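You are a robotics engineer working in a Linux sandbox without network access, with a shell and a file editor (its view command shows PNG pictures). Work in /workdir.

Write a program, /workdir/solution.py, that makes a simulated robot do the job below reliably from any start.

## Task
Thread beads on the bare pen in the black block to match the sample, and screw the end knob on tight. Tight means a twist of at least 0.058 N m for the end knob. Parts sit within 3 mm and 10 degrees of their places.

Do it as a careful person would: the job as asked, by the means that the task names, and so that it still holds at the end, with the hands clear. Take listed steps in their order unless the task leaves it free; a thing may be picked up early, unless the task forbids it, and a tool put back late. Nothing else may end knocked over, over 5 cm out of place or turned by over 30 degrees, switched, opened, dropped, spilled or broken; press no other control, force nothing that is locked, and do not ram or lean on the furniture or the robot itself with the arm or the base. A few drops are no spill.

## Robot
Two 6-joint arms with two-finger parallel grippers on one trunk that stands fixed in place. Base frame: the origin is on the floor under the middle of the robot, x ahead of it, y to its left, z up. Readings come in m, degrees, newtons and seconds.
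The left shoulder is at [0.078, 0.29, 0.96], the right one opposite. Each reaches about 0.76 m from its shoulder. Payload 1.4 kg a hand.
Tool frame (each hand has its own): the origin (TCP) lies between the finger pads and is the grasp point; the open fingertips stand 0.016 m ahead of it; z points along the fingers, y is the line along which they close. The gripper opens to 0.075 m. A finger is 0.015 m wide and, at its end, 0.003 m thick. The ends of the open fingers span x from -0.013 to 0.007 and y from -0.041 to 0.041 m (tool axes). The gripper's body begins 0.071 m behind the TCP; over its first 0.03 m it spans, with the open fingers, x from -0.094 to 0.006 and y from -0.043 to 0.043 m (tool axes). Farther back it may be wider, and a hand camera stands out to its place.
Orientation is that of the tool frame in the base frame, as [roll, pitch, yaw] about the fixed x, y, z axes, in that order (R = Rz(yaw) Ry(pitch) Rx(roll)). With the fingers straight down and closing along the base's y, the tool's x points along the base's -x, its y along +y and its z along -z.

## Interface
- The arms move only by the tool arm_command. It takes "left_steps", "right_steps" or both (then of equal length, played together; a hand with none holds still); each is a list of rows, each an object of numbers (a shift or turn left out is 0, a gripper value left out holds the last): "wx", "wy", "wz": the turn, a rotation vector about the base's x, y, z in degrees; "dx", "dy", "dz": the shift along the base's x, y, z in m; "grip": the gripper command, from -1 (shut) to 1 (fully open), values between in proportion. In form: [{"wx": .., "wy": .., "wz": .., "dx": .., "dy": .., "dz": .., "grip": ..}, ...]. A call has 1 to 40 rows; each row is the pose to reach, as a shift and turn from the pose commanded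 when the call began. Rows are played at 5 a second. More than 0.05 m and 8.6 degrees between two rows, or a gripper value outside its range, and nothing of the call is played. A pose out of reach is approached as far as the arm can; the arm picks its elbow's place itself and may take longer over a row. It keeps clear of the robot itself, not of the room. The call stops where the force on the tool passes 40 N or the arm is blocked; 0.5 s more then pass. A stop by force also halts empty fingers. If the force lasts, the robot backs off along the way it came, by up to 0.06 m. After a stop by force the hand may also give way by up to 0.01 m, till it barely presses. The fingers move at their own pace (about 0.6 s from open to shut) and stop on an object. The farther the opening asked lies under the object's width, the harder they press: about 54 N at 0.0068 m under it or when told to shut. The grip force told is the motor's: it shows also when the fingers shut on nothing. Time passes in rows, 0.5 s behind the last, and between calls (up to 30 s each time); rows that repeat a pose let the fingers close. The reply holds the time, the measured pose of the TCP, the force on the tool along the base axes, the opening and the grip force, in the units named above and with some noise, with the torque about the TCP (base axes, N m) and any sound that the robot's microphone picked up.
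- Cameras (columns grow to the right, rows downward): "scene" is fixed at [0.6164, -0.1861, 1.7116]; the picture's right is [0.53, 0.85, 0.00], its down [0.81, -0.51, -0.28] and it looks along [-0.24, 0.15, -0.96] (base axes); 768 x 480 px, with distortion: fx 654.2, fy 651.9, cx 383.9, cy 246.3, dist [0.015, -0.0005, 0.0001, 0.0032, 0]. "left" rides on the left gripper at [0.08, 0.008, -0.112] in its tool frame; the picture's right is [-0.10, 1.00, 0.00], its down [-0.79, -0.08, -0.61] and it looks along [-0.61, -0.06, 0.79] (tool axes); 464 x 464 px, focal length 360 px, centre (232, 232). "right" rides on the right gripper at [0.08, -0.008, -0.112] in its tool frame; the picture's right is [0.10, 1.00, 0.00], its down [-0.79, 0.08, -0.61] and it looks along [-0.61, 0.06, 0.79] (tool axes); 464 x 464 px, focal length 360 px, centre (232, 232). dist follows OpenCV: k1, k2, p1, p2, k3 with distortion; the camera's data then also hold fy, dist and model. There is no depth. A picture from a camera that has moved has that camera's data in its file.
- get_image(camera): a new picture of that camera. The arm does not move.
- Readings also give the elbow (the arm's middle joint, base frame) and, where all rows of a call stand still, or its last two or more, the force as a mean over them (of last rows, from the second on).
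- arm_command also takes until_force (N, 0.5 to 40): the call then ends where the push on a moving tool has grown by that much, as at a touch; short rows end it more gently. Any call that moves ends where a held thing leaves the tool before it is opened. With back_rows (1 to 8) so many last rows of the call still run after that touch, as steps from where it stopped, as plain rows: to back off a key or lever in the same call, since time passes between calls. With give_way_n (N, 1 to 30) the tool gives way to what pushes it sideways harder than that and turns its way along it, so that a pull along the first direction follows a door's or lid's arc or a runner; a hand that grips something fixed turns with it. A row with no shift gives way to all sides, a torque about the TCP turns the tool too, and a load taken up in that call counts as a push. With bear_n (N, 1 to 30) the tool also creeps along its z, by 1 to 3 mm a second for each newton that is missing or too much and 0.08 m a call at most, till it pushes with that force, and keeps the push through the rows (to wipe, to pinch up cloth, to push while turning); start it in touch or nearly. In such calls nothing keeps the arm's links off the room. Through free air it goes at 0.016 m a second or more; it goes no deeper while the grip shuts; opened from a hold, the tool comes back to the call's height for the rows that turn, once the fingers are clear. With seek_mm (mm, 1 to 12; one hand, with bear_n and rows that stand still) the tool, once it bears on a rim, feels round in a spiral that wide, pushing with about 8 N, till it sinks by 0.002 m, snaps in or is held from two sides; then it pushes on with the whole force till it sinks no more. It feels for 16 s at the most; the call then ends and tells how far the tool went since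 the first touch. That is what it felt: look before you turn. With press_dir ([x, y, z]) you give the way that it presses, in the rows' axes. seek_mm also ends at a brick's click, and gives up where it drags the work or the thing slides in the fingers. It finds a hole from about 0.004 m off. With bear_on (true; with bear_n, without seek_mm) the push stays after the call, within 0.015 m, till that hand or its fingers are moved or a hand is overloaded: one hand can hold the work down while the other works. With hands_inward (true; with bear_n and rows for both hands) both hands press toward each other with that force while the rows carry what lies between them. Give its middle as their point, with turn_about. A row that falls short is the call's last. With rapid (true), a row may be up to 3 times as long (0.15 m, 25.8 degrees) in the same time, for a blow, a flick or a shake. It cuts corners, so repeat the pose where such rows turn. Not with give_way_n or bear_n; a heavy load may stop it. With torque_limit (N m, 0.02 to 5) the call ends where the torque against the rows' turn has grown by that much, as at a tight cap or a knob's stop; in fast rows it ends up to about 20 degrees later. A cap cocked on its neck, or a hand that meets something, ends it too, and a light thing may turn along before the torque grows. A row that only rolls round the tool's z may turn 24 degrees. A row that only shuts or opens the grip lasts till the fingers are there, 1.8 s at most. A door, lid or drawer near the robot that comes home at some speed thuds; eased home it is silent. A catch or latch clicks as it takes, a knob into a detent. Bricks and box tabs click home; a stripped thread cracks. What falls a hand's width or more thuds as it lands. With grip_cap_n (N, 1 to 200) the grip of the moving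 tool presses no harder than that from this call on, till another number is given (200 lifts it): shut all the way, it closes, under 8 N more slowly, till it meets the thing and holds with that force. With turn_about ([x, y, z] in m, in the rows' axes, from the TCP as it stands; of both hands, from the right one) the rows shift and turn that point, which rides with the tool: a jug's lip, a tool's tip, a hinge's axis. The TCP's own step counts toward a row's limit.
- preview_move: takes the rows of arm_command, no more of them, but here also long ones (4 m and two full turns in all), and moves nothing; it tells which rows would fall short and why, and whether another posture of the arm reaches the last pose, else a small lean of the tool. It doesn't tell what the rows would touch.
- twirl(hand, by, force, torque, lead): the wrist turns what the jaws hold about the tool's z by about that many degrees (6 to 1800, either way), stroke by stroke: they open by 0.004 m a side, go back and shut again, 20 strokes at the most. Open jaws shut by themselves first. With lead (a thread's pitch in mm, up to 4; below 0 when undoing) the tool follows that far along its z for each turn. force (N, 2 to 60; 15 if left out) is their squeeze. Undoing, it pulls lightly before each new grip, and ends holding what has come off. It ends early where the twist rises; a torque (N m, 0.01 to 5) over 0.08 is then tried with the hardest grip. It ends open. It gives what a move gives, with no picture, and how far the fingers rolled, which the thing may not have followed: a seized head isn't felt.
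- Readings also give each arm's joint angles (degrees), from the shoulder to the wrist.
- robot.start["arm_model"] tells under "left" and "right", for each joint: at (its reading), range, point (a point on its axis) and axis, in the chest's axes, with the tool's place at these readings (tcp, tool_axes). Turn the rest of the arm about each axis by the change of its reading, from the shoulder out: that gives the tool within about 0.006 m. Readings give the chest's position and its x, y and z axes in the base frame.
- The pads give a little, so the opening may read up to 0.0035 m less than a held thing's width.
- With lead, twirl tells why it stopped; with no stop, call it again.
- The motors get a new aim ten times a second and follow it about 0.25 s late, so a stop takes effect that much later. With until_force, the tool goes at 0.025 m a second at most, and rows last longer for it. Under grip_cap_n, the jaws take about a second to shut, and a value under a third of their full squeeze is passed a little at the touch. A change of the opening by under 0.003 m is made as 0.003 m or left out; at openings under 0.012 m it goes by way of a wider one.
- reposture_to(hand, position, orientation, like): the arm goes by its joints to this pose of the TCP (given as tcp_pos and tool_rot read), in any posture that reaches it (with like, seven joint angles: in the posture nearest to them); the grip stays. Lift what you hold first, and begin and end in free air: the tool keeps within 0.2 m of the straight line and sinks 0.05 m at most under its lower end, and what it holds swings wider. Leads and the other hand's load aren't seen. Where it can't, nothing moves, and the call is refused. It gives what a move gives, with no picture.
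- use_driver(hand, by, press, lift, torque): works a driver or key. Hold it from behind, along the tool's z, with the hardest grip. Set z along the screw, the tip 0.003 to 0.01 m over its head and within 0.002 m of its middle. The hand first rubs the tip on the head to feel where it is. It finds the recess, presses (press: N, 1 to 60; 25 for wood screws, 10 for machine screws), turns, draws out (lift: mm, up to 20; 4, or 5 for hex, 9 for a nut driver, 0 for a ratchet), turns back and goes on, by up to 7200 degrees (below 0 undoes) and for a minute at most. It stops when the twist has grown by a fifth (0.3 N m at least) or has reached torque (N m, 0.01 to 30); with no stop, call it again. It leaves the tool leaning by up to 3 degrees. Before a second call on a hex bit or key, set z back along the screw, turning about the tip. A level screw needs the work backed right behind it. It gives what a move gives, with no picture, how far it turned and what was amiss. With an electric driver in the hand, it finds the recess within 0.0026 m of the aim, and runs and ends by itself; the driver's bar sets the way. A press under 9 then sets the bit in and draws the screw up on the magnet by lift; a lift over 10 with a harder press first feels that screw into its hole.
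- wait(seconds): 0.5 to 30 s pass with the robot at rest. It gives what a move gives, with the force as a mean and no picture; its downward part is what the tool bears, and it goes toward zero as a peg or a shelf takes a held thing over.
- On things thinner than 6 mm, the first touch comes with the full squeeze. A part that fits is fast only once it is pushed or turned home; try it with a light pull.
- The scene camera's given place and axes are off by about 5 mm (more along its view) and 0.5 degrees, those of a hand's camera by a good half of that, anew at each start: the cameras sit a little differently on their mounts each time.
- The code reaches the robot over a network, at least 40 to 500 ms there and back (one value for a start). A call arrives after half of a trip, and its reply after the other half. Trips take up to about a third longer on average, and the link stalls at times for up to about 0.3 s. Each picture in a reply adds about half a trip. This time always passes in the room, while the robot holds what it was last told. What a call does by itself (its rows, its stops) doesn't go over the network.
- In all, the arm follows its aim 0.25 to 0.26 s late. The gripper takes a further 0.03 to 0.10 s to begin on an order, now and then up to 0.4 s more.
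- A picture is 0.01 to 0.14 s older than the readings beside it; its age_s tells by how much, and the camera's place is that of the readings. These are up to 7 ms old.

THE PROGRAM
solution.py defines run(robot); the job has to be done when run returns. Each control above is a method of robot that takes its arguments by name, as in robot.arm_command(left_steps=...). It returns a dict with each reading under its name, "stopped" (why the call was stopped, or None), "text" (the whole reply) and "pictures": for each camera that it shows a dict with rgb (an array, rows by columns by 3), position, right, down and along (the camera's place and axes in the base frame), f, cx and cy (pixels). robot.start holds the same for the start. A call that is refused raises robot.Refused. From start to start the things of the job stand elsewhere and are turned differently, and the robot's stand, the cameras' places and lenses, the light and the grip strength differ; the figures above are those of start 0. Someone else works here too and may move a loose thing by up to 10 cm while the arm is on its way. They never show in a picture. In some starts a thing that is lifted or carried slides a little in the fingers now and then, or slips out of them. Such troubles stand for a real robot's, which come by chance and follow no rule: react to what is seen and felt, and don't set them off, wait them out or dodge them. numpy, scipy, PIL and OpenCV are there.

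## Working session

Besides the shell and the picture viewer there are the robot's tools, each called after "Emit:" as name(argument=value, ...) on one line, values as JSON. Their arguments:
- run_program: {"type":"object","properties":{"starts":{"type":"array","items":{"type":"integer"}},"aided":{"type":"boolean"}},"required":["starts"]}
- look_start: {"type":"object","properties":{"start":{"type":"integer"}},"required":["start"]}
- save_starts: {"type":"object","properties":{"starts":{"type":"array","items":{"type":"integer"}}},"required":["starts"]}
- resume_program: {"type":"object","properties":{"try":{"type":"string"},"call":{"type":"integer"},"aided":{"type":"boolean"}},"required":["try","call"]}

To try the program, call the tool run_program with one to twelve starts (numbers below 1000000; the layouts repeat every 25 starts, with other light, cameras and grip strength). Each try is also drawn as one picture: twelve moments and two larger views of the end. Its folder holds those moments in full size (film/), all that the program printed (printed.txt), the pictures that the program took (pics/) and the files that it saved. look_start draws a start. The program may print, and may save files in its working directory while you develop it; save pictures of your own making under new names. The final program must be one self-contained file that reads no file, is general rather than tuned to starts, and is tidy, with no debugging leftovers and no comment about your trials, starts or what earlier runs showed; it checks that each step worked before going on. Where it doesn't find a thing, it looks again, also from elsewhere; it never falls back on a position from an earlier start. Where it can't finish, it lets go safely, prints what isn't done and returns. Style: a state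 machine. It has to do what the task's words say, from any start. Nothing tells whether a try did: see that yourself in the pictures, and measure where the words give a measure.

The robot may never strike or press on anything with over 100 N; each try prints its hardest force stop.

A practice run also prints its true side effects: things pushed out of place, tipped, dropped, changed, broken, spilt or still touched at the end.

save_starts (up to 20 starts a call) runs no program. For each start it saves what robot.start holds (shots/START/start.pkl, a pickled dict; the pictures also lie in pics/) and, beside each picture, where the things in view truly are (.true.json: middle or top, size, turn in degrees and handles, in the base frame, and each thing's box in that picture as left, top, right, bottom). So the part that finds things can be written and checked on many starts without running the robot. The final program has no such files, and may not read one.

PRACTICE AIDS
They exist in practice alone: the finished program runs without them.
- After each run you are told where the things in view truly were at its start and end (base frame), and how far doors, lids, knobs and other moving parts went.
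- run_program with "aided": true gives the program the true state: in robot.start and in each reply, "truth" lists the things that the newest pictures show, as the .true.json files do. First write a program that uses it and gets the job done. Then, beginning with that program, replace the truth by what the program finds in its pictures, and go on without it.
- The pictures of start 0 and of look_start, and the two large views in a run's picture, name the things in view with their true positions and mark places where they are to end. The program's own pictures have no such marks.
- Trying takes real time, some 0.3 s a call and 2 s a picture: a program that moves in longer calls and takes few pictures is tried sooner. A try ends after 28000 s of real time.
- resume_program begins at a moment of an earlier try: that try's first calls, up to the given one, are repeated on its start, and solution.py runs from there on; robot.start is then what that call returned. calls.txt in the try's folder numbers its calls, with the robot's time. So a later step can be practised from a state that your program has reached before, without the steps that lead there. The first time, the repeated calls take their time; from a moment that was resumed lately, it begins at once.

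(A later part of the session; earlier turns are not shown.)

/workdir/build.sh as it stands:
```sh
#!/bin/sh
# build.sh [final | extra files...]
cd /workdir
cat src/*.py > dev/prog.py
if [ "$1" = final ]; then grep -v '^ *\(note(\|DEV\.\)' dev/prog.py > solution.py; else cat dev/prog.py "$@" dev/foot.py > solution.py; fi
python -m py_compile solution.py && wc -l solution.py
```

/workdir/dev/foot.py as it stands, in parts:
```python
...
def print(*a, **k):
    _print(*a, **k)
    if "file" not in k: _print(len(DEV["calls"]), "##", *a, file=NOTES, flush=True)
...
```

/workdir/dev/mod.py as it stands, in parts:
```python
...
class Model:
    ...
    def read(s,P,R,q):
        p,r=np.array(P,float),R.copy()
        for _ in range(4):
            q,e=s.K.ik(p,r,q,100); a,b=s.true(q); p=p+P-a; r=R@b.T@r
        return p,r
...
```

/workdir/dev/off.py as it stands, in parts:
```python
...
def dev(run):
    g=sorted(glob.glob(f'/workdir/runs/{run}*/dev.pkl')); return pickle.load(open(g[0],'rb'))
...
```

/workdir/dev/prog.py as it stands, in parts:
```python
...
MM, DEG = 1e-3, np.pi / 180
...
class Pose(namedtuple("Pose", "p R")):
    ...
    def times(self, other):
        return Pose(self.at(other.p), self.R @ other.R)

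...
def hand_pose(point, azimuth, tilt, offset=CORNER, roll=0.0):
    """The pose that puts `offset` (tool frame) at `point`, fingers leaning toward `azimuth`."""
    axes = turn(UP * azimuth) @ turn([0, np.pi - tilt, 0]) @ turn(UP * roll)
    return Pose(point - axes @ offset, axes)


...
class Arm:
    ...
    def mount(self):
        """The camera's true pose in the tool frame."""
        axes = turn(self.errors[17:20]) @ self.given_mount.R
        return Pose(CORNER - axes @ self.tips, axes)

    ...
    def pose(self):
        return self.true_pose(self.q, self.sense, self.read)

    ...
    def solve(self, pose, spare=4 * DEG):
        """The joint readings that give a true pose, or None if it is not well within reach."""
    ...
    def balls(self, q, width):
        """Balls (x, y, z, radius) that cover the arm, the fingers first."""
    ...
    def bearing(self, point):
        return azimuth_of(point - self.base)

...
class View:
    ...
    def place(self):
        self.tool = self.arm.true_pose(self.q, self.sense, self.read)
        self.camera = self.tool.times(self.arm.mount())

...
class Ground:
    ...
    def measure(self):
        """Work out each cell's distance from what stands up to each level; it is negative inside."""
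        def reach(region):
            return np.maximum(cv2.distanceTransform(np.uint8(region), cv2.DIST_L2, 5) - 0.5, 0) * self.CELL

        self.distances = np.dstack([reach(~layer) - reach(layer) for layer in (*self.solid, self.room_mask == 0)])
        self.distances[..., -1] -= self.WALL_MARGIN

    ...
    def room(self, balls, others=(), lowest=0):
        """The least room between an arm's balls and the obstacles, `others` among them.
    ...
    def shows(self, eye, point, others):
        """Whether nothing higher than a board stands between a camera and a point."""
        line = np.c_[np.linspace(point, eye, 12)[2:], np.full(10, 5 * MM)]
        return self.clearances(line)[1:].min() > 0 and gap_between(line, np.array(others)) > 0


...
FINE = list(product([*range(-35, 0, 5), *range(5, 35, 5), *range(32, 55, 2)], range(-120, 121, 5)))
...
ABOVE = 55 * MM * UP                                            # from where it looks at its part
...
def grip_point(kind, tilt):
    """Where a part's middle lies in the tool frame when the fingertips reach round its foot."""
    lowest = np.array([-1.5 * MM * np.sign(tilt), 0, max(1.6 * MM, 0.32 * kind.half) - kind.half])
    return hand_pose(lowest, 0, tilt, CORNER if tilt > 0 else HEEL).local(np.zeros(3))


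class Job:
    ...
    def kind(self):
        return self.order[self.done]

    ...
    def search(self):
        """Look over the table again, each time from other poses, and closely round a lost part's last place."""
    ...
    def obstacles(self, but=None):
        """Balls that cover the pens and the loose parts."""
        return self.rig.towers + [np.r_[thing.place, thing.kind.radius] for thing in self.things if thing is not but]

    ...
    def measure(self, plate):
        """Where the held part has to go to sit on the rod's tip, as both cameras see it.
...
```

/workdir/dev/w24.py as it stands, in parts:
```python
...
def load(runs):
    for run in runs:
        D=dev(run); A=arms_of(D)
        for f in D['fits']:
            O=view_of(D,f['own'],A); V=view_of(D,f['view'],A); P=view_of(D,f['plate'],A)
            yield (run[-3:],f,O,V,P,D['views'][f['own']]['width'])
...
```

```bash
cd /workdir; for d in runs/0[4-7][0-9]_start*; do n=${d##*start}; r=${d#runs/}; r=${r%%_*}; if [ $((10#$r)) -ge 55 ]; then a=$(grep -c "do not get" $d/printed.txt); b=$(grep -c "arm's reach\|fell short" $d/printed.txt); if [ $((n%25)) = 17 ] || [ $a != 0 ] || [ $b != 0 ]; then echo -n "$r:$n(L$((n%25))) get=$a reach=$b | "; fi; fi; done; echo; cd dev; cat off.py | head -40; python - <<'E'
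from off import *
d=dev('078_start4042')
for i in range(265,283):
    c=d['calls'][i-1]
    r=c[2]
    if c[0]=='arm_command':
        print(i,len(c[1]['left_steps']),r['left_joint angles'],r['left_contact_force'],r['left_tcp_pos'])
E
```

```text
058:610(L10) get=0 reach=1 | 058:612(L12) get=0 reach=1 | 060:717(L17) get=1 reach=0 | 062:5010(L10) get=0 reach=4 | 062:5017(L17) get=1 reach=0 | 065:2003(L3) get=1 reach=0 | 065:2017(L17) get=0 reach=0 | 066:24(L24) get=0 reach=9 | 068:2110(L10) get=0 reach=1 | 069:2024(L24) get=0 reach=1 | 069:2149(L24) get=0 reach=1 | 070:3010(L10) get=0 reach=1 | 070:3017(L17) get=0 reach=0 | 070:3023(L23) get=0 reach=5 | 077:4017(L17) get=4 reach=0 | 078:4017(L17) get=0 reach=0 | 078:4042(L17) get=2 reach=1 | 078:4067(L17) get=0 reach=1 | 
import sys,glob,pickle,time; sys.path.insert(0,'/workdir/dev')
from prog import *
import prog
from common import sheet,crop,lab
np.set_printoptions(precision=2,suppress=True,linewidth=220)
def dev(run):
    g=sorted(glob.glob(f'/workdir/runs/{run}*/dev.pkl')); return pickle.load(open(g[0],'rb'))
def pic(v):
    p=dict(v['picture']); p['rgb']=cv2.imdecode(p['rgb'],1); return p
def arms_of(D): return {n:Arm(n,D['start']) for n in('left','right')}
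def view_of(D,i,arms,cal=True):
    v=D['views'][i]; a=arms[v['arm']]; a.q=v['q']; a.sense=v['sense']; a.width=v['width']
    r=[c for c in D['calls'][:v['call']] if c[0]!='get_image'][-1][2]; a.read=Pose(np.array(r[a.name+'_tcp_pos']),a.read.R)
    if cal: a.errors=v['errors'].copy(); a.tips=v['tips'].copy(); a.table_colour=v['table']
    V=View(a,pic(v)); V.id=i; V.truth=v['truth']; V.tag=v['tag']; return V
def things(D,n=None):
    T={}
    for t in [D['start'].get('truth',[])]+[v['truth'] or [] for v in D['views'][:n]]:
        for x in t: T[x['name'],tuple(x['centre'])]=x
    return list(T.values())
def half(im): return cv2.resize(im,None,fx=.5,fy=.5,interpolation=cv2.INTER_AREA)
STARTS=(100,101,103,108,110,112,117,119,120)
def calibrated(s):
    C=pickle.load(open('/workdir/dev/cal21.pkl','rb'))[s]; D=dev('021_start%d'%s); A=arms_of(D)
    for n,a in A.items(): a.errors,a.tips=C[n]
    return D,A,[view_of(D,i,A,0) for i in range(len(D['views']))]
265 37 [19.0, 75.0, 0.0, 26.8, 45.2, 69.9, -25.5] [-1.1, 0.2, 1.0] [0.6357, 0.0604, 0.8164]
267 14 [19.2, 78.2, 0.0, 29.3, 39.5, 70.1, -25.3] [9.7, -3.3, -2.3] [0.6384, 0.0577, 0.7771]
268 14 [18.9, 76.9, 0.0, 30.1, 39.9, 70.0, -25.4] [-10.9, 3.0, 1.0] [0.6384, 0.0609, 0.7857]
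269 14 [18.8, 77.5, 0.0, 29.0, 40.2, 70.0, -25.5] [-5.6, 1.9, 0.7] [0.6404, 0.0607, 0.7853]
270 14 [18.9, 77.0, 0.0, 30.6, 39.2, 70.0, -25.6] [-4.7, 0.9, 0.2] [0.6392, 0.061, 0.7822]
271 14 [18.9, 78.7, 0.0, 32.1, 36.0, 70.0, -25.6] [-7.8, 2.1, 1.7] [0.6393, 0.0603, 0.7605]
272 6 [18.9, 79.5, 0.0, 31.9, 34.6, 70.0, -25.6] [-10.8, 3.2, 3.0] [0.6424, 0.0589, 0.7565]
273 6 [18.9, 79.6, 0.0, 31.7, 34.7, 69.7, -25.6] [-9.2, 2.6, 3.8] [0.6422, 0.0582, 0.7567]
275 15 [18.9, 77.2, 0.0, 35.6, 33.0, 69.8, -25.6] [-9.1, 1.7, 1.7] [0.6405, 0.0598, 0.7613]
276 14 [19.0, 76.4, 0.0, 37.3, 31.6, 70.3, -25.5] [-7.4, 3.4, 0.6] [0.6404, 0.0593, 0.761]
277 14 [18.9, 75.4, 0.0, 39.6, 29.7, 70.1, -25.5] [-9.2, 1.9, 0.9] [0.6406, 0.0597, 0.7613]
278 14 [18.9, 75.4, 0.0, 39.6, 29.4, 70.1, -25.5] [-2.8, 0.0, 2.0] [0.6414, 0.0595, 0.7609]
279 14 [19.0, 74.2, 0.0, 42.1, 27.9, 70.1, -25.5] [-9.4, 3.1, 2.3] [0.6403, 0.0598, 0.7618]
280 14 [18.8, 74.4, 0.0, 42.2, 27.2, 69.8, -25.5] [-7.5, 1.8, 2.8] [0.6414, 0.0599, 0.7609]
281 14 [18.9, 73.7, 0.0, 43.6, 26.1, 70.0, -25.4] [-8.4, 1.9, 2.2] [0.6414, 0.0598, 0.7614]
```

```bash
cd /workdir; python - <<'E'
import glob,re,collections
R=collections.defaultdict(list)
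for f in sorted(glob.glob('runs/0[4-7]*/notes.txt')):
    n=int(f.split('start')[1].split('/')[0]); r=int(f.split('/')[1][:3])
    if r<46: continue
    for l in open(f):
        m=re.search(r'chose \[ *([-\d.]+) +([-\d.]+) +([-\d.]+) *\] (\w+) (\S+) (\S+) (\S+) room (\S+)',l)
        if m and float(m[8])<3: R[n%25].append((r,round(float(m[1])),round(float(m[2])),m[4][0],round(float(m[5])),round(float(m[6])),round(float(m[7])),float(m[8])))
for k in sorted(R): print(k,len(R[k]),R[k][:7])
E
```

```text
10 3 [(52, 660, -9, 'r', -5, 42, 25, 2.4), (58, 661, -9, 'r', 0, 42, 25, 2.6), (58, 660, -9, 'r', 0, 42, 25, 2.2)]
17 14 [(52, 642, 51, 'l', -30, 38, 25, -2.7), (52, 641, 51, 'l', -30, 38, 25, -2.7), (52, 641, 51, 'l', -30, 38, 25, -2.8), (52, 641, 51, 'l', -30, 38, 25, -2.9), (52, 642, 52, 'l', -30, 38, 25, -3.6), (52, 643, 51, 'l', -30, 38, 25, -2.2), (52, 643, 52, 'l', -30, 38, 25, -2.2)]
23 2 [(58, 546, 213, 'l', -80, 25, 38, -1.4), (63, 547, 212, 'l', -80, 25, 38, -0.5)]
```

```bash
cd /workdir/dev; cat w89.py | head -50; sed -n 1,30p foot.py
```

```text
from off import *
from multiprocessing import Pool
prog.note=lambda *a: None
rng=np.random.default_rng(0)
def status(j,th):
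    for tag,angles,least in (('u',ORDER,3*MM),('f',FINE,0),('t',FINE,-6*MM)):
        for cost,g in j.grasps(th,angles,least):
            pose=hand_pose(th.place,g.azimuth,g.tilt,grip_point(th.kind,g.tilt))
            if j.rig.can_descend(g.arm,pose,g.opening): return tag
    j.thing=th
    try: p=j.rake_plan(); print('   rake',th.kind.name,np.round(th.place[:2]*1e3),p.arm.name,round(p.cost,1),np.round(p.arm.solve(p.pose)/DEG)); return 'r'
    except Trouble: return 'X'
ORDER=sorted(USUAL,key=lambda a:abs(a[0]-35)+abs(a[1])/3)
def one(f):
    j=pickle.load(open(f,"rb")); run=f[5:-4]; g=j.ground; g.trunk=g.TRUNK+np.mean([a.errors[[12,13,14,14]] for a in j.arms],axis=0)*[1,0,1,1]; g.measure(); out=[]
    rng=np.random.default_rng(int(run[-3:]))
    yes,n=pickle.load(open('/tmp/votes_%s.pkl'%run,'rb'))
    true=np.uint8(yes/np.maximum(n,1)>0.45); true=g.hull(np.argwhere(cv2.morphologyEx(true,cv2.MORPH_OPEN,np.ones((9,9)))>0))
    edge=cv2.distanceTransform(true,cv2.DIST_L2,5)*4*MM
    for k,th in enumerate(list(j.things)):
        if th.kind.name in('blue','yellow'): continue
        for _ in range(int(sys.argv[1])):
            p=flat(th.place)+rng.uniform(.05,.1)*heading(rng.uniform(0,7))+th.kind.levels[0]*UP
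            if edge[g.index(p[None])][0]<0.012: continue
            if g.clearances(np.r_[p,th.kind.radius][None])[0,0]<4*MM: continue
            if min(norm(p-o.place) for o in j.things if o is not th)<0.025: continue
            new=Thing(th.kind,p); j.things[k]=new
            out.append((run,th.kind.name,p,status(j,new),j.pen)); j.things[k]=th
    return out
if __name__=='__main__':
    fs=sorted(glob.glob('jobs/*.pkl'),key=lambda f:int(f[-7:-4])%25)
    R=sum(Pool(2).map(one,fs,1),[]); pickle.dump(R,open('/tmp/mc.pkl','wb'))
    print(Counter(r[3] for r in R)); np.set_printoptions(precision=0)
    for r in R:
        if r[3] in 'X': print(int(r[0][-3:])%25,r[1],r[2][:2]*1e3,r[3],'pen',(r[2]-r[4])[:2]*1e3)


# ---- dev only
import pickle, sys, traceback, time, resource
np.set_printoptions(precision=1, suppress=True, linewidth=200)
DEV = dict(calls=[], views=[], notes=[])
class Logged:
    def __init__(s, r): s._r = r; s.start = r.start; s.Refused = r.Refused; DEV['start'] = r.start; DEV['truth'] = r.start.get('truth')
    def __getattr__(s, fn):
        def call(**k):
            r = getattr(s._r, fn)(**k)
            DEV['calls'].append((fn, k, {a: b for a, b in r.items() if a != 'pictures'}))
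            if 'truth' in r: DEV['truth'] = r['truth']
            ex = [l for l in r['text'].split('\n') if l and not l.startswith(('left_', 'right_', 'chest', 'clock', 'taken', 'head pan', 'stops so far', 'left joints allow', 'right joints allow'))]
            if ex or r.get('stopped'): print('  !!', len(DEV['calls']), r.get('stopped'), str(ex)[:200])
            return r
        return call
NOTES = open("notes.txt", "w")
def note(*a): print(len(DEV["calls"]), *a, file=NOTES, flush=True)
_print = print
def print(*a, **k):
    _print(*a, **k)
    if "file" not in k: _print(len(DEV["calls"]), "##", *a, file=NOTES, flush=True)
_vi = View.__init__
def _view(s, arm, picture):
    _vi(s, arm, picture); s.id = len(DEV['views'])
    p = dict(picture); p['rgb'] = cv2.imencode('.png', p['rgb'])[1]
    DEV['views'].append(dict(arm=arm.name, q=arm.q, sense=arm.sense, width=arm.width, picture=p, truth=DEV['truth'], call=len(DEV['calls']),
        tag=[f.name for f in traceback.extract_stack()[-6:-2]], errors=arm.errors.copy(), tips=arm.tips.copy(), table=arm.table_colour))
_run = run
```

```bash
cd /workdir; ./build.sh >/dev/null; cd dev; ls jobs | tr '\n' ' '; cat > w95.py <<'E'
from off import *
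prog.note=lambda *a: None
for f in sorted(glob.glob('jobs/*.pkl')):
    n=int(f[-7:-4])%25
    if n not in (17,10,23): continue
    j=pickle.load(open(f,'rb')); g=j.ground; g.trunk=g.TRUNK+np.mean([a.errors[[12,13,14,14]] for a in j.arms],axis=0)*[1,0,1,1]; g.measure()
    for th in j.things:
        if th.kind.name in('blue','yellow') or th.place[0]<0.54: continue
        out=[]; others=j.obstacles(but=th)
        for arm,(tilt,swing) in product(j.arms,np.radians(FINE)):
            az=arm.bearing(th.place)+swing; pose=hand_pose(th.place,az,tilt,grip_point(th.kind,tilt)); q=arm.solve(pose,2*DEG)
            if q is None: continue
            rs=[g.room(arm.balls(q,2*th.kind.radius+s*MM),others,int(th.raised))*1e3 for s in (21,11,6)]
            if rs[2]>-6: out.append((round(rs[1],1),arm.name[0],round(tilt/DEG),round(swing/DEG),round(q[2]/DEG),np.round(rs,1), g.shows(pose.times(arm.mount()).p+ABOVE,th.place,others)))
        out.sort(key=lambda o:-o[0])
        if out and out[0][0]>6 and max(o[4] for o in out if o[0]>3)>40: continue
        print(f,n,th.kind.name,th.place*1e3,len(out))
        for o in out[:9]: print('   ',*o[1:])
E
python w95.py 2>&1 | head -70
```

```text
039_start125.pkl 039_start128.pkl 039_start138.pkl 043_start133.pkl 043_start145.pkl 043_start146.pkl 045_start201.pkl 045_start204.pkl 045_start205.pkl 045_start206.pkl 045_start209.pkl 045_start211.pkl 045_start232.pkl 045_start239.pkl 048_start312.pkl 048_start315.pkl 048_start316.pkl 048_start317.pkl 048_start318.pkl 048_start319.pkl 048_start322.pkl 048_start323.pkl 048_start324.pkl 048_start327.pkl 048_start335.pkl jobs/048_start317.pkl 17 gold [642.    51.18 744.  ] 25
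    l 34 -5 29 [-1. -1. -1.] False
    l 36 -25 25 [-3.4 -1.4 -0.7] True
    l 34 -10 27 [-2. -2. -2.] True
    l 36 -20 32 [-3.2 -2.3 -2.3] True
    l 38 -30 29 [-4.1 -2.6 -1.8] True
    l 38 -25 36 [-4.4 -2.7 -2.2] True
    l 38 -20 41 [-4.4 -3.5 -3.5] True
    l 40 -35 30 [-4.4 -3.6 -2.8] True
    l 36 -5 39 [-4. -4. -4.] False
jobs/048_start323.pkl 23 purple [545.35 212.04 747.  ] 195
    l 10 -80 63 [2.6 2.8 2.8] True
    l 15 -80 65 [1.6 1.6 1.6] True
    l 10 -75 63 [1.  1.4 1.6] True
    l 10 -85 63 [0.8 1.2 1.5] True
    l 5 -80 60 [0.6 0.6 0.6] True
    l 20 -80 66 [0.5 0.5 0.5] True
    l 15 -75 66 [-0.1  0.2  0.5] True
    l 15 -85 64 [-0.4  0.1  0.4] True
    l 10 -70 63 [-0.9 -0.1  0.4] True
jobs/048_start323.pkl 23 knob [705.14 -35.76 747.5 ] 12
    r 52 -10 22 [7. 7. 7.] True
    r 52 -5 27 [7. 7. 7.] True
    r 52 0 28 [7. 7. 7.] True
    r 52 5 27 [7. 7. 7.] True
    r 52 10 22 [7. 7. 7.] True
    r 54 -15 29 [1.2 1.2 1.2] True
    r 54 -10 33 [1.2 1.2 1.2] True
    r 54 -5 36 [1.2 1.2 1.2] True
    r 54 0 36 [1.2 1.2 1.2] True
jobs/048_start335.pkl 10 gold [733.39 -48.76 744.  ] 0
jobs/048_start335.pkl 10 gold [660.79  -9.46 744.  ] 50
    r 42 -5 30 [1.8 2.5 2.5] True
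    r 42 0 31 [0.8 2.5 3.5] True
    r 42 5 31 [0.  2.1 3.3] True
    r 42 10 28 [-0.7  1.9  3.3] True
    r 42 15 23 [-1.   1.9  3.5] True
    r 44 20 30 [-2.8  0.8  2.4] True
    r 44 -5 40 [-0.5  0.7  0.7] True
    r 44 0 40 [-1.4  0.4  1.4] True
    r 44 15 35 [-2.9  0.3  1.7] True
```

```bash
cd /workdir; ./build.sh final; cmp solution.py dev/solution_final_candidate5.py && echo same; grep -nE "note\(|DEV|pickle|open\(|truth|imwrite" solution.py; awk 'length>120' solution.py | wc -l; grep -nE "#|\"\"\"" solution.py | grep -iE "trial|earlier|layout|tuned|debug|start [0-9]|runs?\b|todo" ; python - <<'E'
import ast,re
src=open('/workdir/solution.py').read(); t=ast.parse(src)
names=[n.name for n in ast.walk(t) if isinstance(n,(ast.FunctionDef,ast.ClassDef))]
names+=[x.id for n in t.body if isinstance(n,ast.Assign) for y in n.targets for x in ast.walk(y) if isinstance(x,ast.Name)]
print("unused:",[n for n in set(names) if len(re.findall(r'\b'+n+r'\b',src))<2])
E
```

```text
1696 solution.py
same
0
522:        """How surely each pixel differs from an earlier picture, matched to this one round a point."""
552:        """The level direction that runs across the line of sight to a point."""
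1398:        else:                           # the plate leaves no room for a run-up, and the folded arm is stiff
unused: []
```

Emit:
run_program(starts=[6000,6001,6006,6008,6013,6014,6015,6016,6018,6019,6021,6022])

```text
start 6000: the program ran to its end; ended at 2070 s after 903 calls; force stops 0; side effects: none; picture: runs/079_start6000/film.png
truly, at the start (base frame, m): gold spacer bead middle [0.407, 0.001, 0.744], turned -122.0 degrees; purple round bead middle [0.354, 0.098, 0.747], turned -84.0 degrees; white faceted bead middle [0.394, 0.229, 0.745], turned 21.0 degrees; pink melon bead middle [0.329, -0.196, 0.748], turned -31.0 degrees; teal round bead middle [0.395, 0.051, 0.747], turned 113.0 degrees; gold spacer bead middle [0.665, 0.108, 0.744], turned -4.0 degrees; end knob middle [0.351, -0.078, 0.748], turned -58.0 degrees; sample stand middle [0.487, 0.229, 0.823], turned -76.0 degrees; pin board middle [0.479, 0.14, 0.747], turned -90.0 degrees; bare pen middle [0.511, 0.01, 0.822], turned -90.0 degrees; pin board middle [0.479, -0.12, 0.747], turned -90.0 degrees; blue faceted bead middle [0.505, -0.12, 0.755], turned -90.0 degrees; pen block middle [0.511, 0.01, 0.764], turned -90.0 degrees; yellow round bead middle [0.557, 0.14, 0.757], turned -90.0 degrees; sliding lid middle [0.466, 0.412, 0.749], turned 0.0 degrees
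truly, at the end (base frame, m): gold spacer bead middle [0.512, 0.009, 0.824], turned -138.0 degrees; purple round bead middle [0.512, 0.009, 0.835], turned -78.0 degrees; white faceted bead middle [0.512, 0.009, 0.847], turned -27.0 degrees; pink melon bead middle [0.512, 0.009, 0.86], turned -31.0 degrees; teal round bead middle [0.512, 0.009, 0.876], turned 88.0 degrees; gold spacer bead middle [0.512, 0.009, 0.887], turned -49.0 degrees; end knob middle [0.512, 0.009, 0.898], turned -158.0 degrees
sample: gold, purple, white, pink, teal, gold, knob
the gold is on the rod
the purple is on the rod
the white is on the rod
the pink is on the rod
the teal is on the rod
the gold is on the rod
the knob is on the rod
the knob's twist is 0.014 N m
the knob's twist is 0.035 N m
the knob's twist is 0.041 N m
the knob's twist is 0.064 N m
the knob's twist is 0.073 N m
the knob's twist is 0.096 N m
done: the beads match the sample and the knob is tight

start 6001: the program ran to its end; ended at 1967 s after 829 calls; force stops 0; side effects: none; picture: runs/079_start6001/film.png
truly, at the start (base frame, m): gold spacer bead middle [0.355, 0.029, 0.744], turned 132.0 degrees; purple round bead middle [0.339, -0.129, 0.747], turned -64.0 degrees; white faceted bead middle [0.38, -0.061, 0.745], turned 146.0 degrees; pink melon bead middle [0.601, -0.034, 0.748], turned -105.0 degrees; teal round bead middle [0.446, 0.017, 0.747], turned -159.0 degrees; gold spacer bead middle [0.409, -0.229, 0.744], turned 81.0 degrees; end knob middle [0.678, -0.04, 0.748], turned -51.0 degrees; pin board middle [0.479, 0.09, 0.747], turned -90.0 degrees; pin board middle [0.479, -0.17, 0.747], turned -90.0 degrees; bare pen middle [0.511, -0.04, 0.822], turned -90.0 degrees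; blue faceted bead middle [0.505, -0.17, 0.755], turned -90.0 degrees; yellow round bead middle [0.557, 0.09, 0.757], turned -90.0 degrees; pen block middle [0.511, -0.04, 0.764], turned -90.0 degrees; sliding lid middle [0.466, 0.362, 0.749], turned 0.0 degrees; sample stand middle [0.632, 0.181, 0.823], turned -101.0 degrees
truly, at the end (base frame, m): gold spacer bead middle [0.512, -0.04, 0.824], turned 107.0 degrees; purple round bead middle [0.512, -0.04, 0.835], turned -73.0 degrees; white faceted bead middle [0.512, -0.039, 0.847], turned 128.0 degrees; pink melon bead middle [0.512, -0.039, 0.86], turned -91.0 degrees; teal round bead middle [0.512, -0.039, 0.876], turned 167.0 degrees; gold spacer bead middle [0.512, -0.039, 0.887], turned 121.0 degrees; end knob middle [0.511, -0.039, 0.898], turned -109.0 degrees
sample: gold, purple, white, pink, teal, gold, knob
the gold is on the rod
the purple is on the rod
the white is on the rod
the pink is on the rod
the teal is on the rod
the gold is on the rod
the knob is on the rod
the knob's twist is 0.049 N m
the knob's twist is 0.057 N m
the knob's twist is 0.071 N m
the knob's twist is 0.091 N m
done: the beads match the sample and the knob is tight

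start 6006: the program ran to its end; ended at 2185 s after 994 calls; force stops 0; side effects: none; picture: runs/079_start6006/film.png
truly, at the start (base frame, m): gold spacer bead middle [0.436, 0.107, 0.744], turned 61.0 degrees; purple round bead middle [0.338, 0.128, 0.747], turned 28.0 degrees; white faceted bead middle [0.359, 0.07, 0.745], turned 133.0 degrees; pink melon bead middle [0.411, -0.137, 0.748], turned 125.0 degrees; teal round bead middle [0.314, -0.113, 0.747], turned 179.0 degrees; gold spacer bead middle [0.544, -0.015, 0.744], turned -180.0 degrees; end knob middle [0.353, -0.007, 0.748], turned -10.0 degrees; pin board middle [0.479, 0.19, 0.747], turned -90.0 degrees; bare pen middle [0.511, 0.06, 0.822], turned -90.0 degrees; pin board middle [0.479, -0.07, 0.747], turned -90.0 degrees; sample stand middle [0.525, 0.276, 0.823], turned -95.0 degrees; pen block middle [0.511, 0.06, 0.764], turned -90.0 degrees; blue faceted bead middle [0.505, -0.07, 0.755], turned -90.0 degrees; yellow round bead middle [0.557, 0.19, 0.757], turned -90.0 degrees; sliding lid middle [0.466, 0.462, 0.749], turned 0.0 degrees
truly, at the end (base frame, m): gold spacer bead middle [0.512, 0.059, 0.824], turned 68.0 degrees; purple round bead middle [0.512, 0.059, 0.835], turned 24.0 degrees; white faceted bead middle [0.512, 0.059, 0.847], turned 133.0 degrees; pink melon bead middle [0.512, 0.059, 0.86], turned 151.0 degrees; teal round bead middle [0.512, 0.058, 0.876], turned 169.0 degrees; gold spacer bead middle [0.512, 0.059, 0.887], turned 161.0 degrees; end knob middle [0.512, 0.059, 0.898], turned -83.0 degrees
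sample: gold, purple, white, pink, teal, gold, knob
the gold is on the rod
the purple is on the rod
the white is on the rod
the pink is on the rod
the teal is on the rod
the gold is on the rod
the knob is on the rod
the knob's twist is 0.006 N m
the knob's twist is 0.025 N m
screw: the left arm stopped: stopped in row 23 (left hand): the held thing left the tool; the commanded pose is now the measured one
the knob's twist is 0.038 N m
the knob's twist is 0.049 N m
the knob's twist is 0.059 N m
the knob's twist is 0.062 N m
the knob's twist is 0.058 N m
the knob's twist is 0.077 N m
the knob's twist is 0.079 N m
done: the beads match the sample and the knob is tight

start 6008: the program ran to its end; ended at 2318 s after 894 calls; force stops 0; side effects: none; picture: runs/079_start6008/film.png
truly, at the start (base frame, m): gold spacer bead middle [0.33, -0.266, 0.744], turned -60.0 degrees; purple round bead middle [0.361, -0.303, 0.747], turned 173.0 degrees; white faceted bead middle [0.262, -0.255, 0.745], turned -122.0 degrees; pink melon bead middle [0.336, -0.146, 0.748], turned 110.0 degrees; teal round bead middle [0.2, -0.429, 0.747], turned 66.0 degrees; gold spacer bead middle [0.412, -0.032, 0.744], turned -76.0 degrees; end knob middle [0.286, -0.177, 0.748], turned -48.0 degrees; blue faceted bead middle [0.343, -0.371, 0.755], turned -135.0 degrees; pin board middle [0.324, -0.353, 0.747], turned -135.0 degrees; bare pen middle [0.439, -0.284, 0.822], turned -135.0 degrees; pen block middle [0.439, -0.284, 0.764], turned -135.0 degrees; pin board middle [0.508, -0.169, 0.747], turned -135.0 degrees; yellow round bead middle [0.564, -0.224, 0.757], turned -135.0 degrees
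truly, at the end (base frame, m): gold spacer bead middle [0.441, -0.284, 0.887], turned -29.0 degrees; purple round bead middle [0.441, -0.284, 0.835], turned -123.0 degrees; white faceted bead middle [0.441, -0.284, 0.847], turned 18.0 degrees; pink melon bead middle [0.441, -0.284, 0.86], turned 142.0 degrees; teal round bead middle [0.441, -0.284, 0.876], turned -170.0 degrees; gold spacer bead middle [0.441, -0.284, 0.824], turned -46.0 degrees; end knob middle [0.441, -0.284, 0.898], turned -152.0 degrees
sample: gold, purple, white, pink, teal, gold, knob
the gold is on the rod
the purple is on the rod
choose: no white is in view
the white is on the rod
the pink is on the rod
the teal is on the rod
the gold is on the rod
the knob is on the rod
the knob's twist is 0.026 N m
the knob's twist is 0.042 N m
the knob's twist is 0.065 N m
the knob's twist is 0.069 N m
the knob's twist is 0.089 N m
done: the beads match the sample and the knob is tight

start 6013: the program ran to its end; ended at 2123 s after 881 calls; force stops 0; side effects: none; picture: runs/079_start6013/film.png
truly, at the start (base frame, m): gold spacer bead middle [0.578, -0.008, 0.744], turned -93.0 degrees; purple round bead middle [0.381, -0.073, 0.747], turned 55.0 degrees; white faceted bead middle [0.43, -0.034, 0.745], turned 94.0 degrees; pink melon bead middle [0.623, -0.112, 0.748], turned 12.0 degrees; teal round bead middle [0.389, 0.025, 0.747], turned 72.0 degrees; gold spacer bead middle [0.461, 0.037, 0.744], turned 102.0 degrees; end knob middle [0.326, -0.06, 0.748], turned -46.0 degrees; pin board middle [0.479, -0.17, 0.747], turned -90.0 degrees; bare pen middle [0.511, -0.04, 0.822], turned -90.0 degrees; blue faceted bead middle [0.505, -0.17, 0.755], turned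 -90.0 degrees; pin board middle [0.479, 0.09, 0.747], turned -90.0 degrees; pen block middle [0.511, -0.04, 0.764], turned -90.0 degrees; yellow round bead middle [0.557, 0.09, 0.757], turned -90.0 degrees; sliding lid middle [0.466, 0.362, 0.749], turned 0.0 degrees; sample stand middle [0.64, 0.119, 0.823], turned -73.0 degrees
truly, at the end (base frame, m): gold spacer bead middle [0.512, -0.04, 0.887], turned -86.0 degrees; purple round bead middle [0.512, -0.04, 0.835], turned 39.0 degrees; white faceted bead middle [0.512, -0.04, 0.847], turned 69.0 degrees; pink melon bead middle [0.512, -0.04, 0.86], turned 39.0 degrees; teal round bead middle [0.512, -0.04, 0.876], turned 39.0 degrees; gold spacer bead middle [0.512, -0.04, 0.824], turned 114.0 degrees; end knob middle [0.512, -0.039, 0.898], turned -177.0 degrees
sample: gold, purple, white, pink, teal, gold, knob
the gold is on the rod
the purple is on the rod
the white is on the rod
the pink is on the rod
the teal is on the rod
the gold is on the rod
the knob is on the rod
the knob's twist is -0.002 N m
the knob's twist is 0.017 N m
the knob's twist is 0.045 N m
the knob's twist is 0.049 N m
the knob's twist is 0.059 N m
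the knob's twist is 0.069 N m
the knob's twist is 0.073 N m
the knob's twist is 0.076 N m
done: the beads match the sample and the knob is tight

start 6014: the program ran to its end; ended at 2305 s after 879 calls; force stops 0; side effects: none; picture: runs/079_start6014/film.png
truly, at the start (base frame, m): gold spacer bead middle [0.416, 0.077, 0.744], turned -61.0 degrees; purple round bead middle [0.332, 0.029, 0.747], turned -67.0 degrees; white faceted bead middle [0.616, 0.015, 0.745], turned 6.0 degrees; pink melon bead middle [0.342, -0.056, 0.748], turned -136.0 degrees; teal round bead middle [0.376, 0.057, 0.747], turned -34.0 degrees; gold spacer bead middle [0.3, -0.09, 0.744], turned 33.0 degrees; end knob middle [0.463, -0.068, 0.748], turned -118.0 degrees; bare pen middle [0.461, 0.01, 0.822], turned -90.0 degrees; pin board middle [0.429, -0.12, 0.747], turned -90.0 degrees; blue faceted bead middle [0.455, -0.12, 0.755], turned -90.0 degrees; pen block middle [0.461, 0.01, 0.764], turned -90.0 degrees; pin board middle [0.429, 0.14, 0.747], turned -90.0 degrees; yellow round bead middle [0.507, 0.14, 0.757], turned -90.0 degrees; sample stand middle [0.599, 0.208, 0.823], turned -66.0 degrees; sliding lid middle [0.416, 0.412, 0.749], turned 0.0 degrees
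truly, at the end (base frame, m): gold spacer bead middle [0.462, 0.009, 0.887], turned -100.0 degrees; purple round bead middle [0.462, 0.009, 0.835], turned -86.0 degrees; white faceted bead middle [0.462, 0.009, 0.847], turned -35.0 degrees; pink melon bead middle [0.462, 0.009, 0.86], turned -152.0 degrees; teal round bead middle [0.462, 0.009, 0.876], turned -66.0 degrees; gold spacer bead middle [0.462, 0.009, 0.824], turned 29.0 degrees; end knob middle [0.462, 0.009, 0.898], turned 109.0 degrees
sample: gold, purple, white, pink, teal, gold, knob
the gold is on the rod
pick: the purple is no longer where it was
the purple is on the rod
the white is on the rod
the pink is on the rod
the teal is on the rod
the gold is on the rod
the knob is on the rod
the knob's twist is -0.007 N m
the knob's twist is -0.010 N m
the knob's twist is 0.017 N m
the knob's twist is 0.045 N m
the knob's twist is 0.052 N m
the knob's twist is 0.065 N m
the knob's twist is 0.066 N m
the knob's twist is 0.079 N m
done: the beads match the sample and the knob is tight

start 6015: the program ran to its end; ended at 1989 s after 815 calls; force stops 0; side effects: none; picture: runs/079_start6015/film.png
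truly, at the start (base frame, m): gold spacer bead middle [0.222, -0.398, 0.744], turned 16.0 degrees; purple round bead middle [0.551, -0.291, 0.747], turned -154.0 degrees; white faceted bead middle [0.307, -0.207, 0.745], turned 103.0 degrees; pink melon bead middle [0.371, -0.24, 0.748], turned -25.0 degrees; teal round bead middle [0.386, -0.329, 0.747], turned -18.0 degrees; gold spacer bead middle [0.474, -0.375, 0.744], turned 161.0 degrees; end knob middle [0.513, -0.044, 0.748], turned 65.0 degrees; blue faceted bead middle [0.343, -0.371, 0.755], turned -135.0 degrees; pin board middle [0.325, -0.353, 0.747], turned -135.0 degrees; bare pen middle [0.439, -0.284, 0.822], turned -135.0 degrees; pen block middle [0.439, -0.284, 0.764], turned -135.0 degrees; pin board middle [0.508, -0.169, 0.747], turned -135.0 degrees; yellow round bead middle [0.564, -0.224, 0.757], turned -135.0 degrees
truly, at the end (base frame, m): gold spacer bead middle [0.44, -0.284, 0.887], turned 171.0 degrees; purple round bead middle [0.44, -0.284, 0.835], turned -110.0 degrees; white faceted bead middle [0.44, -0.284, 0.847], turned 113.0 degrees; pink melon bead middle [0.44, -0.284, 0.86], turned 25.0 degrees; teal round bead middle [0.44, -0.284, 0.876], turned 38.0 degrees; gold spacer bead middle [0.44, -0.284, 0.824], turned -143.0 degrees; end knob middle [0.44, -0.283, 0.898], turned 2.0 degrees
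sample: gold, purple, white, pink, teal, gold, knob
the gold is on the rod
the purple is on the rod
the white is on the rod
the pink is on the rod
the teal is on the rod
pick: the gold is no longer where it was
the gold is on the rod
the knob is on the rod
the knob's twist is 0.048 N m
the knob's twist is 0.069 N m
the knob's twist is 0.064 N m
the knob's twist is 0.077 N m
done: the beads match the sample and the knob is tight

start 6016: the program ran to its end; ended at 2001 s after 812 calls; force stops 0; side effects: none; picture: runs/079_start6016/film.png
truly, at the start (base frame, m): gold spacer bead middle [0.341, -0.453, 0.744], turned 149.0 degrees; purple round bead middle [0.388, -0.083, 0.747], turned 160.0 degrees; white faceted bead middle [0.262, -0.203, 0.745], turned 21.0 degrees; pink melon bead middle [0.53, -0.315, 0.748], turned 20.0 degrees; teal round bead middle [0.474, -0.372, 0.747], turned 17.0 degrees; gold spacer bead middle [0.56, -0.061, 0.744], turned -46.0 degrees; end knob middle [0.378, -0.177, 0.748], turned -179.0 degrees; bare pen middle [0.439, -0.284, 0.822], turned -135.0 degrees; blue faceted bead middle [0.343, -0.371, 0.755], turned -135.0 degrees; pin board middle [0.324, -0.353, 0.747], turned -135.0 degrees; pen block middle [0.439, -0.284, 0.764], turned -135.0 degrees; yellow round bead middle [0.564, -0.224, 0.757], turned -135.0 degrees; pin board middle [0.508, -0.169, 0.747], turned -135.0 degrees; sample stand middle [0.635, -0.164, 0.823], turned -146.0 degrees
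truly, at the end (base frame, m): gold spacer bead middle [0.44, -0.284, 0.887], turned -115.0 degrees; purple round bead middle [0.44, -0.284, 0.835], turned -170.0 degrees; white faceted bead middle [0.44, -0.284, 0.847], turned 8.0 degrees; pink melon bead middle [0.44, -0.284, 0.86], turned 72.0 degrees; teal round bead middle [0.44, -0.284, 0.876], turned 66.0 degrees; gold spacer bead middle [0.44, -0.284, 0.824], turned -6.0 degrees; end knob middle [0.44, -0.284, 0.898], turned 113.0 degrees
sample: gold, purple, white, pink, teal, gold, knob
the gold is on the rod
the purple is on the rod
choose: no white is in view
the white is on the rod
the pink is on the rod
the teal is on the rod
the gold is on the rod
the knob is on the rod
the knob's twist is 0.011 N m
the knob's twist is 0.029 N m
the knob's twist is 0.044 N m
the knob's twist is 0.069 N m
the knob's twist is 0.079 N m
the knob's twist is 0.077 N m
done: the beads match the sample and the knob is tight

start 6018: the program ran to its end; ended at 2070 s after 906 calls; force stops 0; side effects: none; picture: runs/079_start6018/film.png
truly, at the start (base frame, m): gold spacer bead middle [0.251, 0.059, 0.744], turned -167.0 degrees; purple round bead middle [0.313, 0.276, 0.747], turned 62.0 degrees; white faceted bead middle [0.325, -0.019, 0.745], turned 130.0 degrees; pink melon bead middle [0.379, 0.215, 0.748], turned -34.0 degrees; teal round bead middle [0.329, 0.024, 0.747], turned 31.0 degrees; gold spacer bead middle [0.358, -0.073, 0.744], turned -4.0 degrees; end knob middle [0.264, -0.043, 0.748], turned 151.0 degrees; pin board middle [0.429, 0.14, 0.747], turned -90.0 degrees; bare pen middle [0.461, 0.01, 0.822], turned -90.0 degrees; pen block middle [0.461, 0.01, 0.764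], turned -90.0 degrees; pin board middle [0.429, -0.12, 0.747], turned -90.0 degrees; sample stand middle [0.47, 0.264, 0.823], turned -56.0 degrees; yellow round bead middle [0.507, 0.14, 0.757], turned -90.0 degrees; blue faceted bead middle [0.455, -0.12, 0.755], turned -90.0 degrees; sliding lid middle [0.416, 0.412, 0.749], turned 0.0 degrees
truly, at the end (base frame, m): gold spacer bead middle [0.463, 0.009, 0.824], turned 173.0 degrees; purple round bead middle [0.463, 0.009, 0.835], turned 48.0 degrees; white faceted bead middle [0.463, 0.009, 0.847], turned 136.0 degrees; pink melon bead middle [0.463, 0.009, 0.86], turned -45.0 degrees; teal round bead middle [0.463, 0.009, 0.876], turned 27.0 degrees; gold spacer bead middle [0.463, 0.009, 0.887], turned -3.0 degrees; end knob middle [0.463, 0.009, 0.898], turned 87.0 degrees
sample: gold, purple, white, pink, teal, gold, knob
the gold is on the rod
the purple is on the rod
the white is on the rod
the pink is on the rod
the teal is on the rod
the gold is on the rod
the knob is on the rod
the knob's twist is 0.005 N m
the knob's twist is 0.027 N m
the knob's twist is 0.040 N m
the knob's twist is 0.041 N m
the knob's twist is 0.055 N m
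the knob's twist is 0.067 N m
screw: the left arm stopped: stopped in row 7 (left hand): the held thing left the tool; the commanded pose is now the measured one
the knob's twist is 0.054 N m
the knob's twist is 0.087 N m
done: the beads match the sample and the knob is tight

start 6019: the program ran to its end; ended at 2088 s after 906 calls; force stops 0; side effects: none; picture: runs/079_start6019/film.png
truly, at the start (base frame, m): gold spacer bead middle [0.531, 0.067, 0.744], turned -38.0 degrees; purple round bead middle [0.594, 0.107, 0.747], turned 108.0 degrees; white faceted bead middle [0.314, 0.0, 0.745], turned -133.0 degrees; pink melon bead middle [0.524, 0.111, 0.748], turned -144.0 degrees; teal round bead middle [0.388, -0.012, 0.747], turned -55.0 degrees; gold spacer bead middle [0.414, -0.12, 0.744], turned 148.0 degrees; end knob middle [0.356, 0.289, 0.748], turned 157.0 degrees; pin board middle [0.379, 0.19, 0.747], turned -90.0 degrees; bare pen middle [0.411, 0.06, 0.822], turned -90.0 degrees; pin board middle [0.379, -0.07, 0.747], turned -90.0 degrees; blue faceted bead middle [0.405, -0.07, 0.755], turned -90.0 degrees; yellow round bead middle [0.457, 0.19, 0.757], turned -90.0 degrees; pen block middle [0.411, 0.06, 0.764], turned -90.0 degrees; sample stand middle [0.482, 0.299, 0.823], turned -101.0 degrees; sliding lid middle [0.366, 0.462, 0.749], turned 0.0 degrees
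truly, at the end (base frame, m): gold spacer bead middle [0.412, 0.059, 0.824], turned -15.0 degrees; purple round bead middle [0.412, 0.059, 0.835], turned 68.0 degrees; white faceted bead middle [0.412, 0.059, 0.847], turned -144.0 degrees; pink melon bead middle [0.412, 0.059, 0.86], turned 177.0 degrees; teal round bead middle [0.412, 0.059, 0.876], turned -41.0 degrees; gold spacer bead middle [0.412, 0.059, 0.887], turned 146.0 degrees; end knob middle [0.412, 0.059, 0.898], turned 14.0 degrees
sample: gold, purple, white, pink, teal, gold, knob
the gold is on the rod
the purple is on the rod
pick: the white is no longer where it was
the white is on the rod
the pink is on the rod
the teal is on the rod
the gold is on the rod
the knob is on the rod
the knob's twist is -0.002 N m
the knob's twist is 0.035 N m
the knob's twist is 0.036 N m
the knob's twist is 0.045 N m
the knob's twist is 0.050 N m
the knob's twist is 0.060 N m
the knob's twist is 0.082 N m
the knob's twist is 0.085 N m
done: the beads match the sample and the knob is tight

start 6021: the program ran to its end; ended at 2295 s after 857 calls; force stops 0; side effects: none; picture: runs/079_start6021/film.png
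truly, at the start (base frame, m): gold spacer bead middle [0.287, -0.019, 0.744], turned 92.0 degrees; purple round bead middle [0.256, -0.091, 0.747], turned 107.0 degrees; white faceted bead middle [0.499, -0.058, 0.745], turned 7.0 degrees; pink melon bead middle [0.334, -0.021, 0.748], turned -160.0 degrees; teal round bead middle [0.395, -0.112, 0.747], turned -9.0 degrees; gold spacer bead middle [0.252, -0.215, 0.744], turned 47.0 degrees; end knob middle [0.292, -0.053, 0.748], turned -100.0 degrees; pin board middle [0.379, -0.17, 0.747], turned -90.0 degrees; blue faceted bead middle [0.405, -0.17, 0.755], turned -90.0 degrees; bare pen middle [0.411, -0.04, 0.822], turned -90.0 degrees; pin board middle [0.379, 0.09, 0.747], turned -90.0 degrees; pen block middle [0.411, -0.04, 0.764], turned -90.0 degrees; yellow round bead middle [0.457, 0.09, 0.757], turned -90.0 degrees; sample stand middle [0.543, 0.19, 0.823], turned -32.0 degrees; sliding lid middle [0.366, 0.362, 0.749], turned 0.0 degrees
truly, at the end (base frame, m): gold spacer bead middle [0.413, -0.036, 0.824], turned 86.0 degrees; purple round bead middle [0.413, -0.036, 0.835], turned 110.0 degrees; white faceted bead middle [0.413, -0.036, 0.847], turned -33.0 degrees; pink melon bead middle [0.413, -0.037, 0.86], turned -159.0 degrees; teal round bead middle [0.413, -0.037, 0.876], turned -23.0 degrees; gold spacer bead middle [0.413, -0.036, 0.887], turned 55.0 degrees; end knob middle [0.412, -0.036, 0.898], turned 175.0 degrees
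sample: gold, purple, white, pink, teal, gold, knob
the gold is on the rod
the purple is on the rod
pick: the fingers do not hold the white
the white is on the rod
the pink is on the rod
the teal is on the rod
the gold is on the rod
the knob is on the rod
the knob's twist is 0.023 N m
the knob's twist is 0.021 N m
the knob's twist is 0.049 N m
the knob's twist is 0.042 N m
the knob's twist is 0.086 N m
the knob's twist is 0.065 N m
done: the beads match the sample and the knob is tight

start 6022: the program ran to its end; ended at 2126 s after 879 calls; force stops 0; side effects: none; picture: runs/079_start6022/film.png
truly, at the start (base frame, m): gold spacer bead middle [0.324, -0.051, 0.744], turned -6.0 degrees; purple round bead middle [0.335, -0.206, 0.747], turned 160.0 degrees; white faceted bead middle [0.63, -0.024, 0.745], turned -167.0 degrees; pink melon bead middle [0.448, 0.083, 0.748], turned 177.0 degrees; teal round bead middle [0.613, -0.201, 0.747], turned 67.0 degrees; gold spacer bead middle [0.323, -0.001, 0.744], turned -48.0 degrees; end knob middle [0.272, -0.188, 0.748], turned -120.0 degrees; bare pen middle [0.461, 0.01, 0.822], turned -90.0 degrees; pin board middle [0.429, -0.12, 0.747], turned -90.0 degrees; blue faceted bead middle [0.455, -0.12, 0.755], turned -90.0 degrees; pin board middle [0.429, 0.14, 0.747], turned -90.0 degrees; pen block middle [0.461, 0.01, 0.764], turned -90.0 degrees; yellow round bead middle [0.507, 0.14, 0.757], turned -90.0 degrees; sample stand middle [0.531, 0.244, 0.823], turned -85.0 degrees; sliding lid middle [0.416, 0.412, 0.749], turned 0.0 degrees
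truly, at the end (base frame, m): gold spacer bead middle [0.463, 0.007, 0.887], turned -8.0 degrees; purple round bead middle [0.462, 0.008, 0.835], turned -170.0 degrees; white faceted bead middle [0.462, 0.008, 0.847], turned -143.0 degrees; pink melon bead middle [0.462, 0.008, 0.86], turned -169.0 degrees; teal round bead middle [0.462, 0.007, 0.876], turned 104.0 degrees; gold spacer bead middle [0.462, 0.008, 0.824], turned -46.0 degrees; end knob middle [0.463, 0.008, 0.898], turned 146.0 degrees
sample: gold, purple, white, pink, teal, gold, knob
the gold is on the rod
pick: the purple is no longer where it was
the purple is on the rod
the white is on the rod
the pink is on the rod
the teal is on the rod
the gold is on the rod
the knob is on the rod
the knob's twist is 0.009 N m
the knob's twist is 0.033 N m
the knob's twist is 0.044 N m
the knob's twist is 0.053 N m
the knob's twist is 0.071 N m
the knob's twist is 0.067 N m
the knob's twist is 0.081 N m
done: the beads match the sample and the knob is tight
```

```bash
cd /workdir; grep -l "left the tool" runs/0[5-7]*/printed.txt | tr '\n' ' '; echo; cat runs/07[79]_start*/printed.txt | grep -E "^[a-z_]+: " | grep -v "^sample\|^done" | sed -E 's/(gold|purple|white|pink|teal|knob)/X/; s/row [0-9]+/row/' | cut -c1-90 | sort | uniq -c; python - <<'E'
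import glob,json,cv2,numpy as np
ims=[]
for d in sorted(glob.glob('runs/07[79]_start*')):
    fs=sorted(glob.glob(d+'/pics/*.png'),key=lambda f:int(f.split('/')[-1].split('_')[0]))
    im=cv2.imread(fs[-1])[40:260,172:292]
    im=cv2.resize(im,(156,286),interpolation=cv2.INTER_CUBIC)[::-1,::-1].copy()
    cv2.putText(im,d[-4:],(4,16),0,0.55,(255,255,255),2); ims.append(im)
cv2.imwrite('dev/a.png',np.vstack([np.hstack(ims[i:i+8]) for i in (0,8,16)]))
E
```

```text
runs/079_start6006/printed.txt runs/079_start6018/printed.txt 
      2 align: the X did not go onto the rod
      2 align: the part does not line up with the rod
      3 choose: no X is in view
      7 pick: the X is no longer where it was
      4 pick: the fingers do not get to the part
      2 pick: the fingers do not hold the X
      2 screw: the left arm stopped: stopped in row (left hand): the held thing left the tool; the
```

View /workdir/dev/a.png

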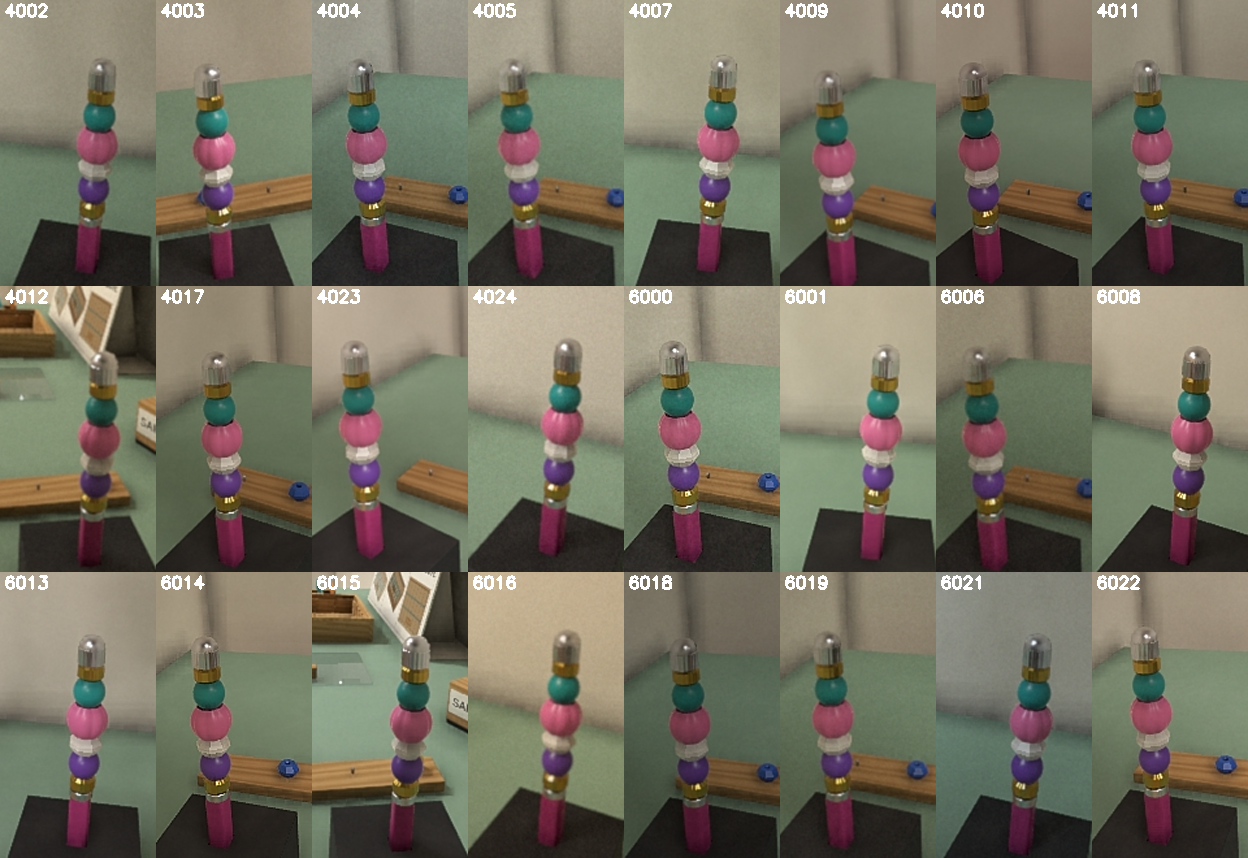

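```bash
cd /workdir; cmp solution.py runs/079_start6000/solution.py && cmp solution.py runs/077_start4010/solution.py && echo "solution.py is the file that ran the last 24 tries"; for f in runs/07[79]_start*/printed.txt; do grep "twist is" $f | tail -1 | awk '{print $5}'; done | sort -n | sed -n '1p;$p'
```

```text
solution.py is the file that ran the last 24 tries
0.065
0.096
```

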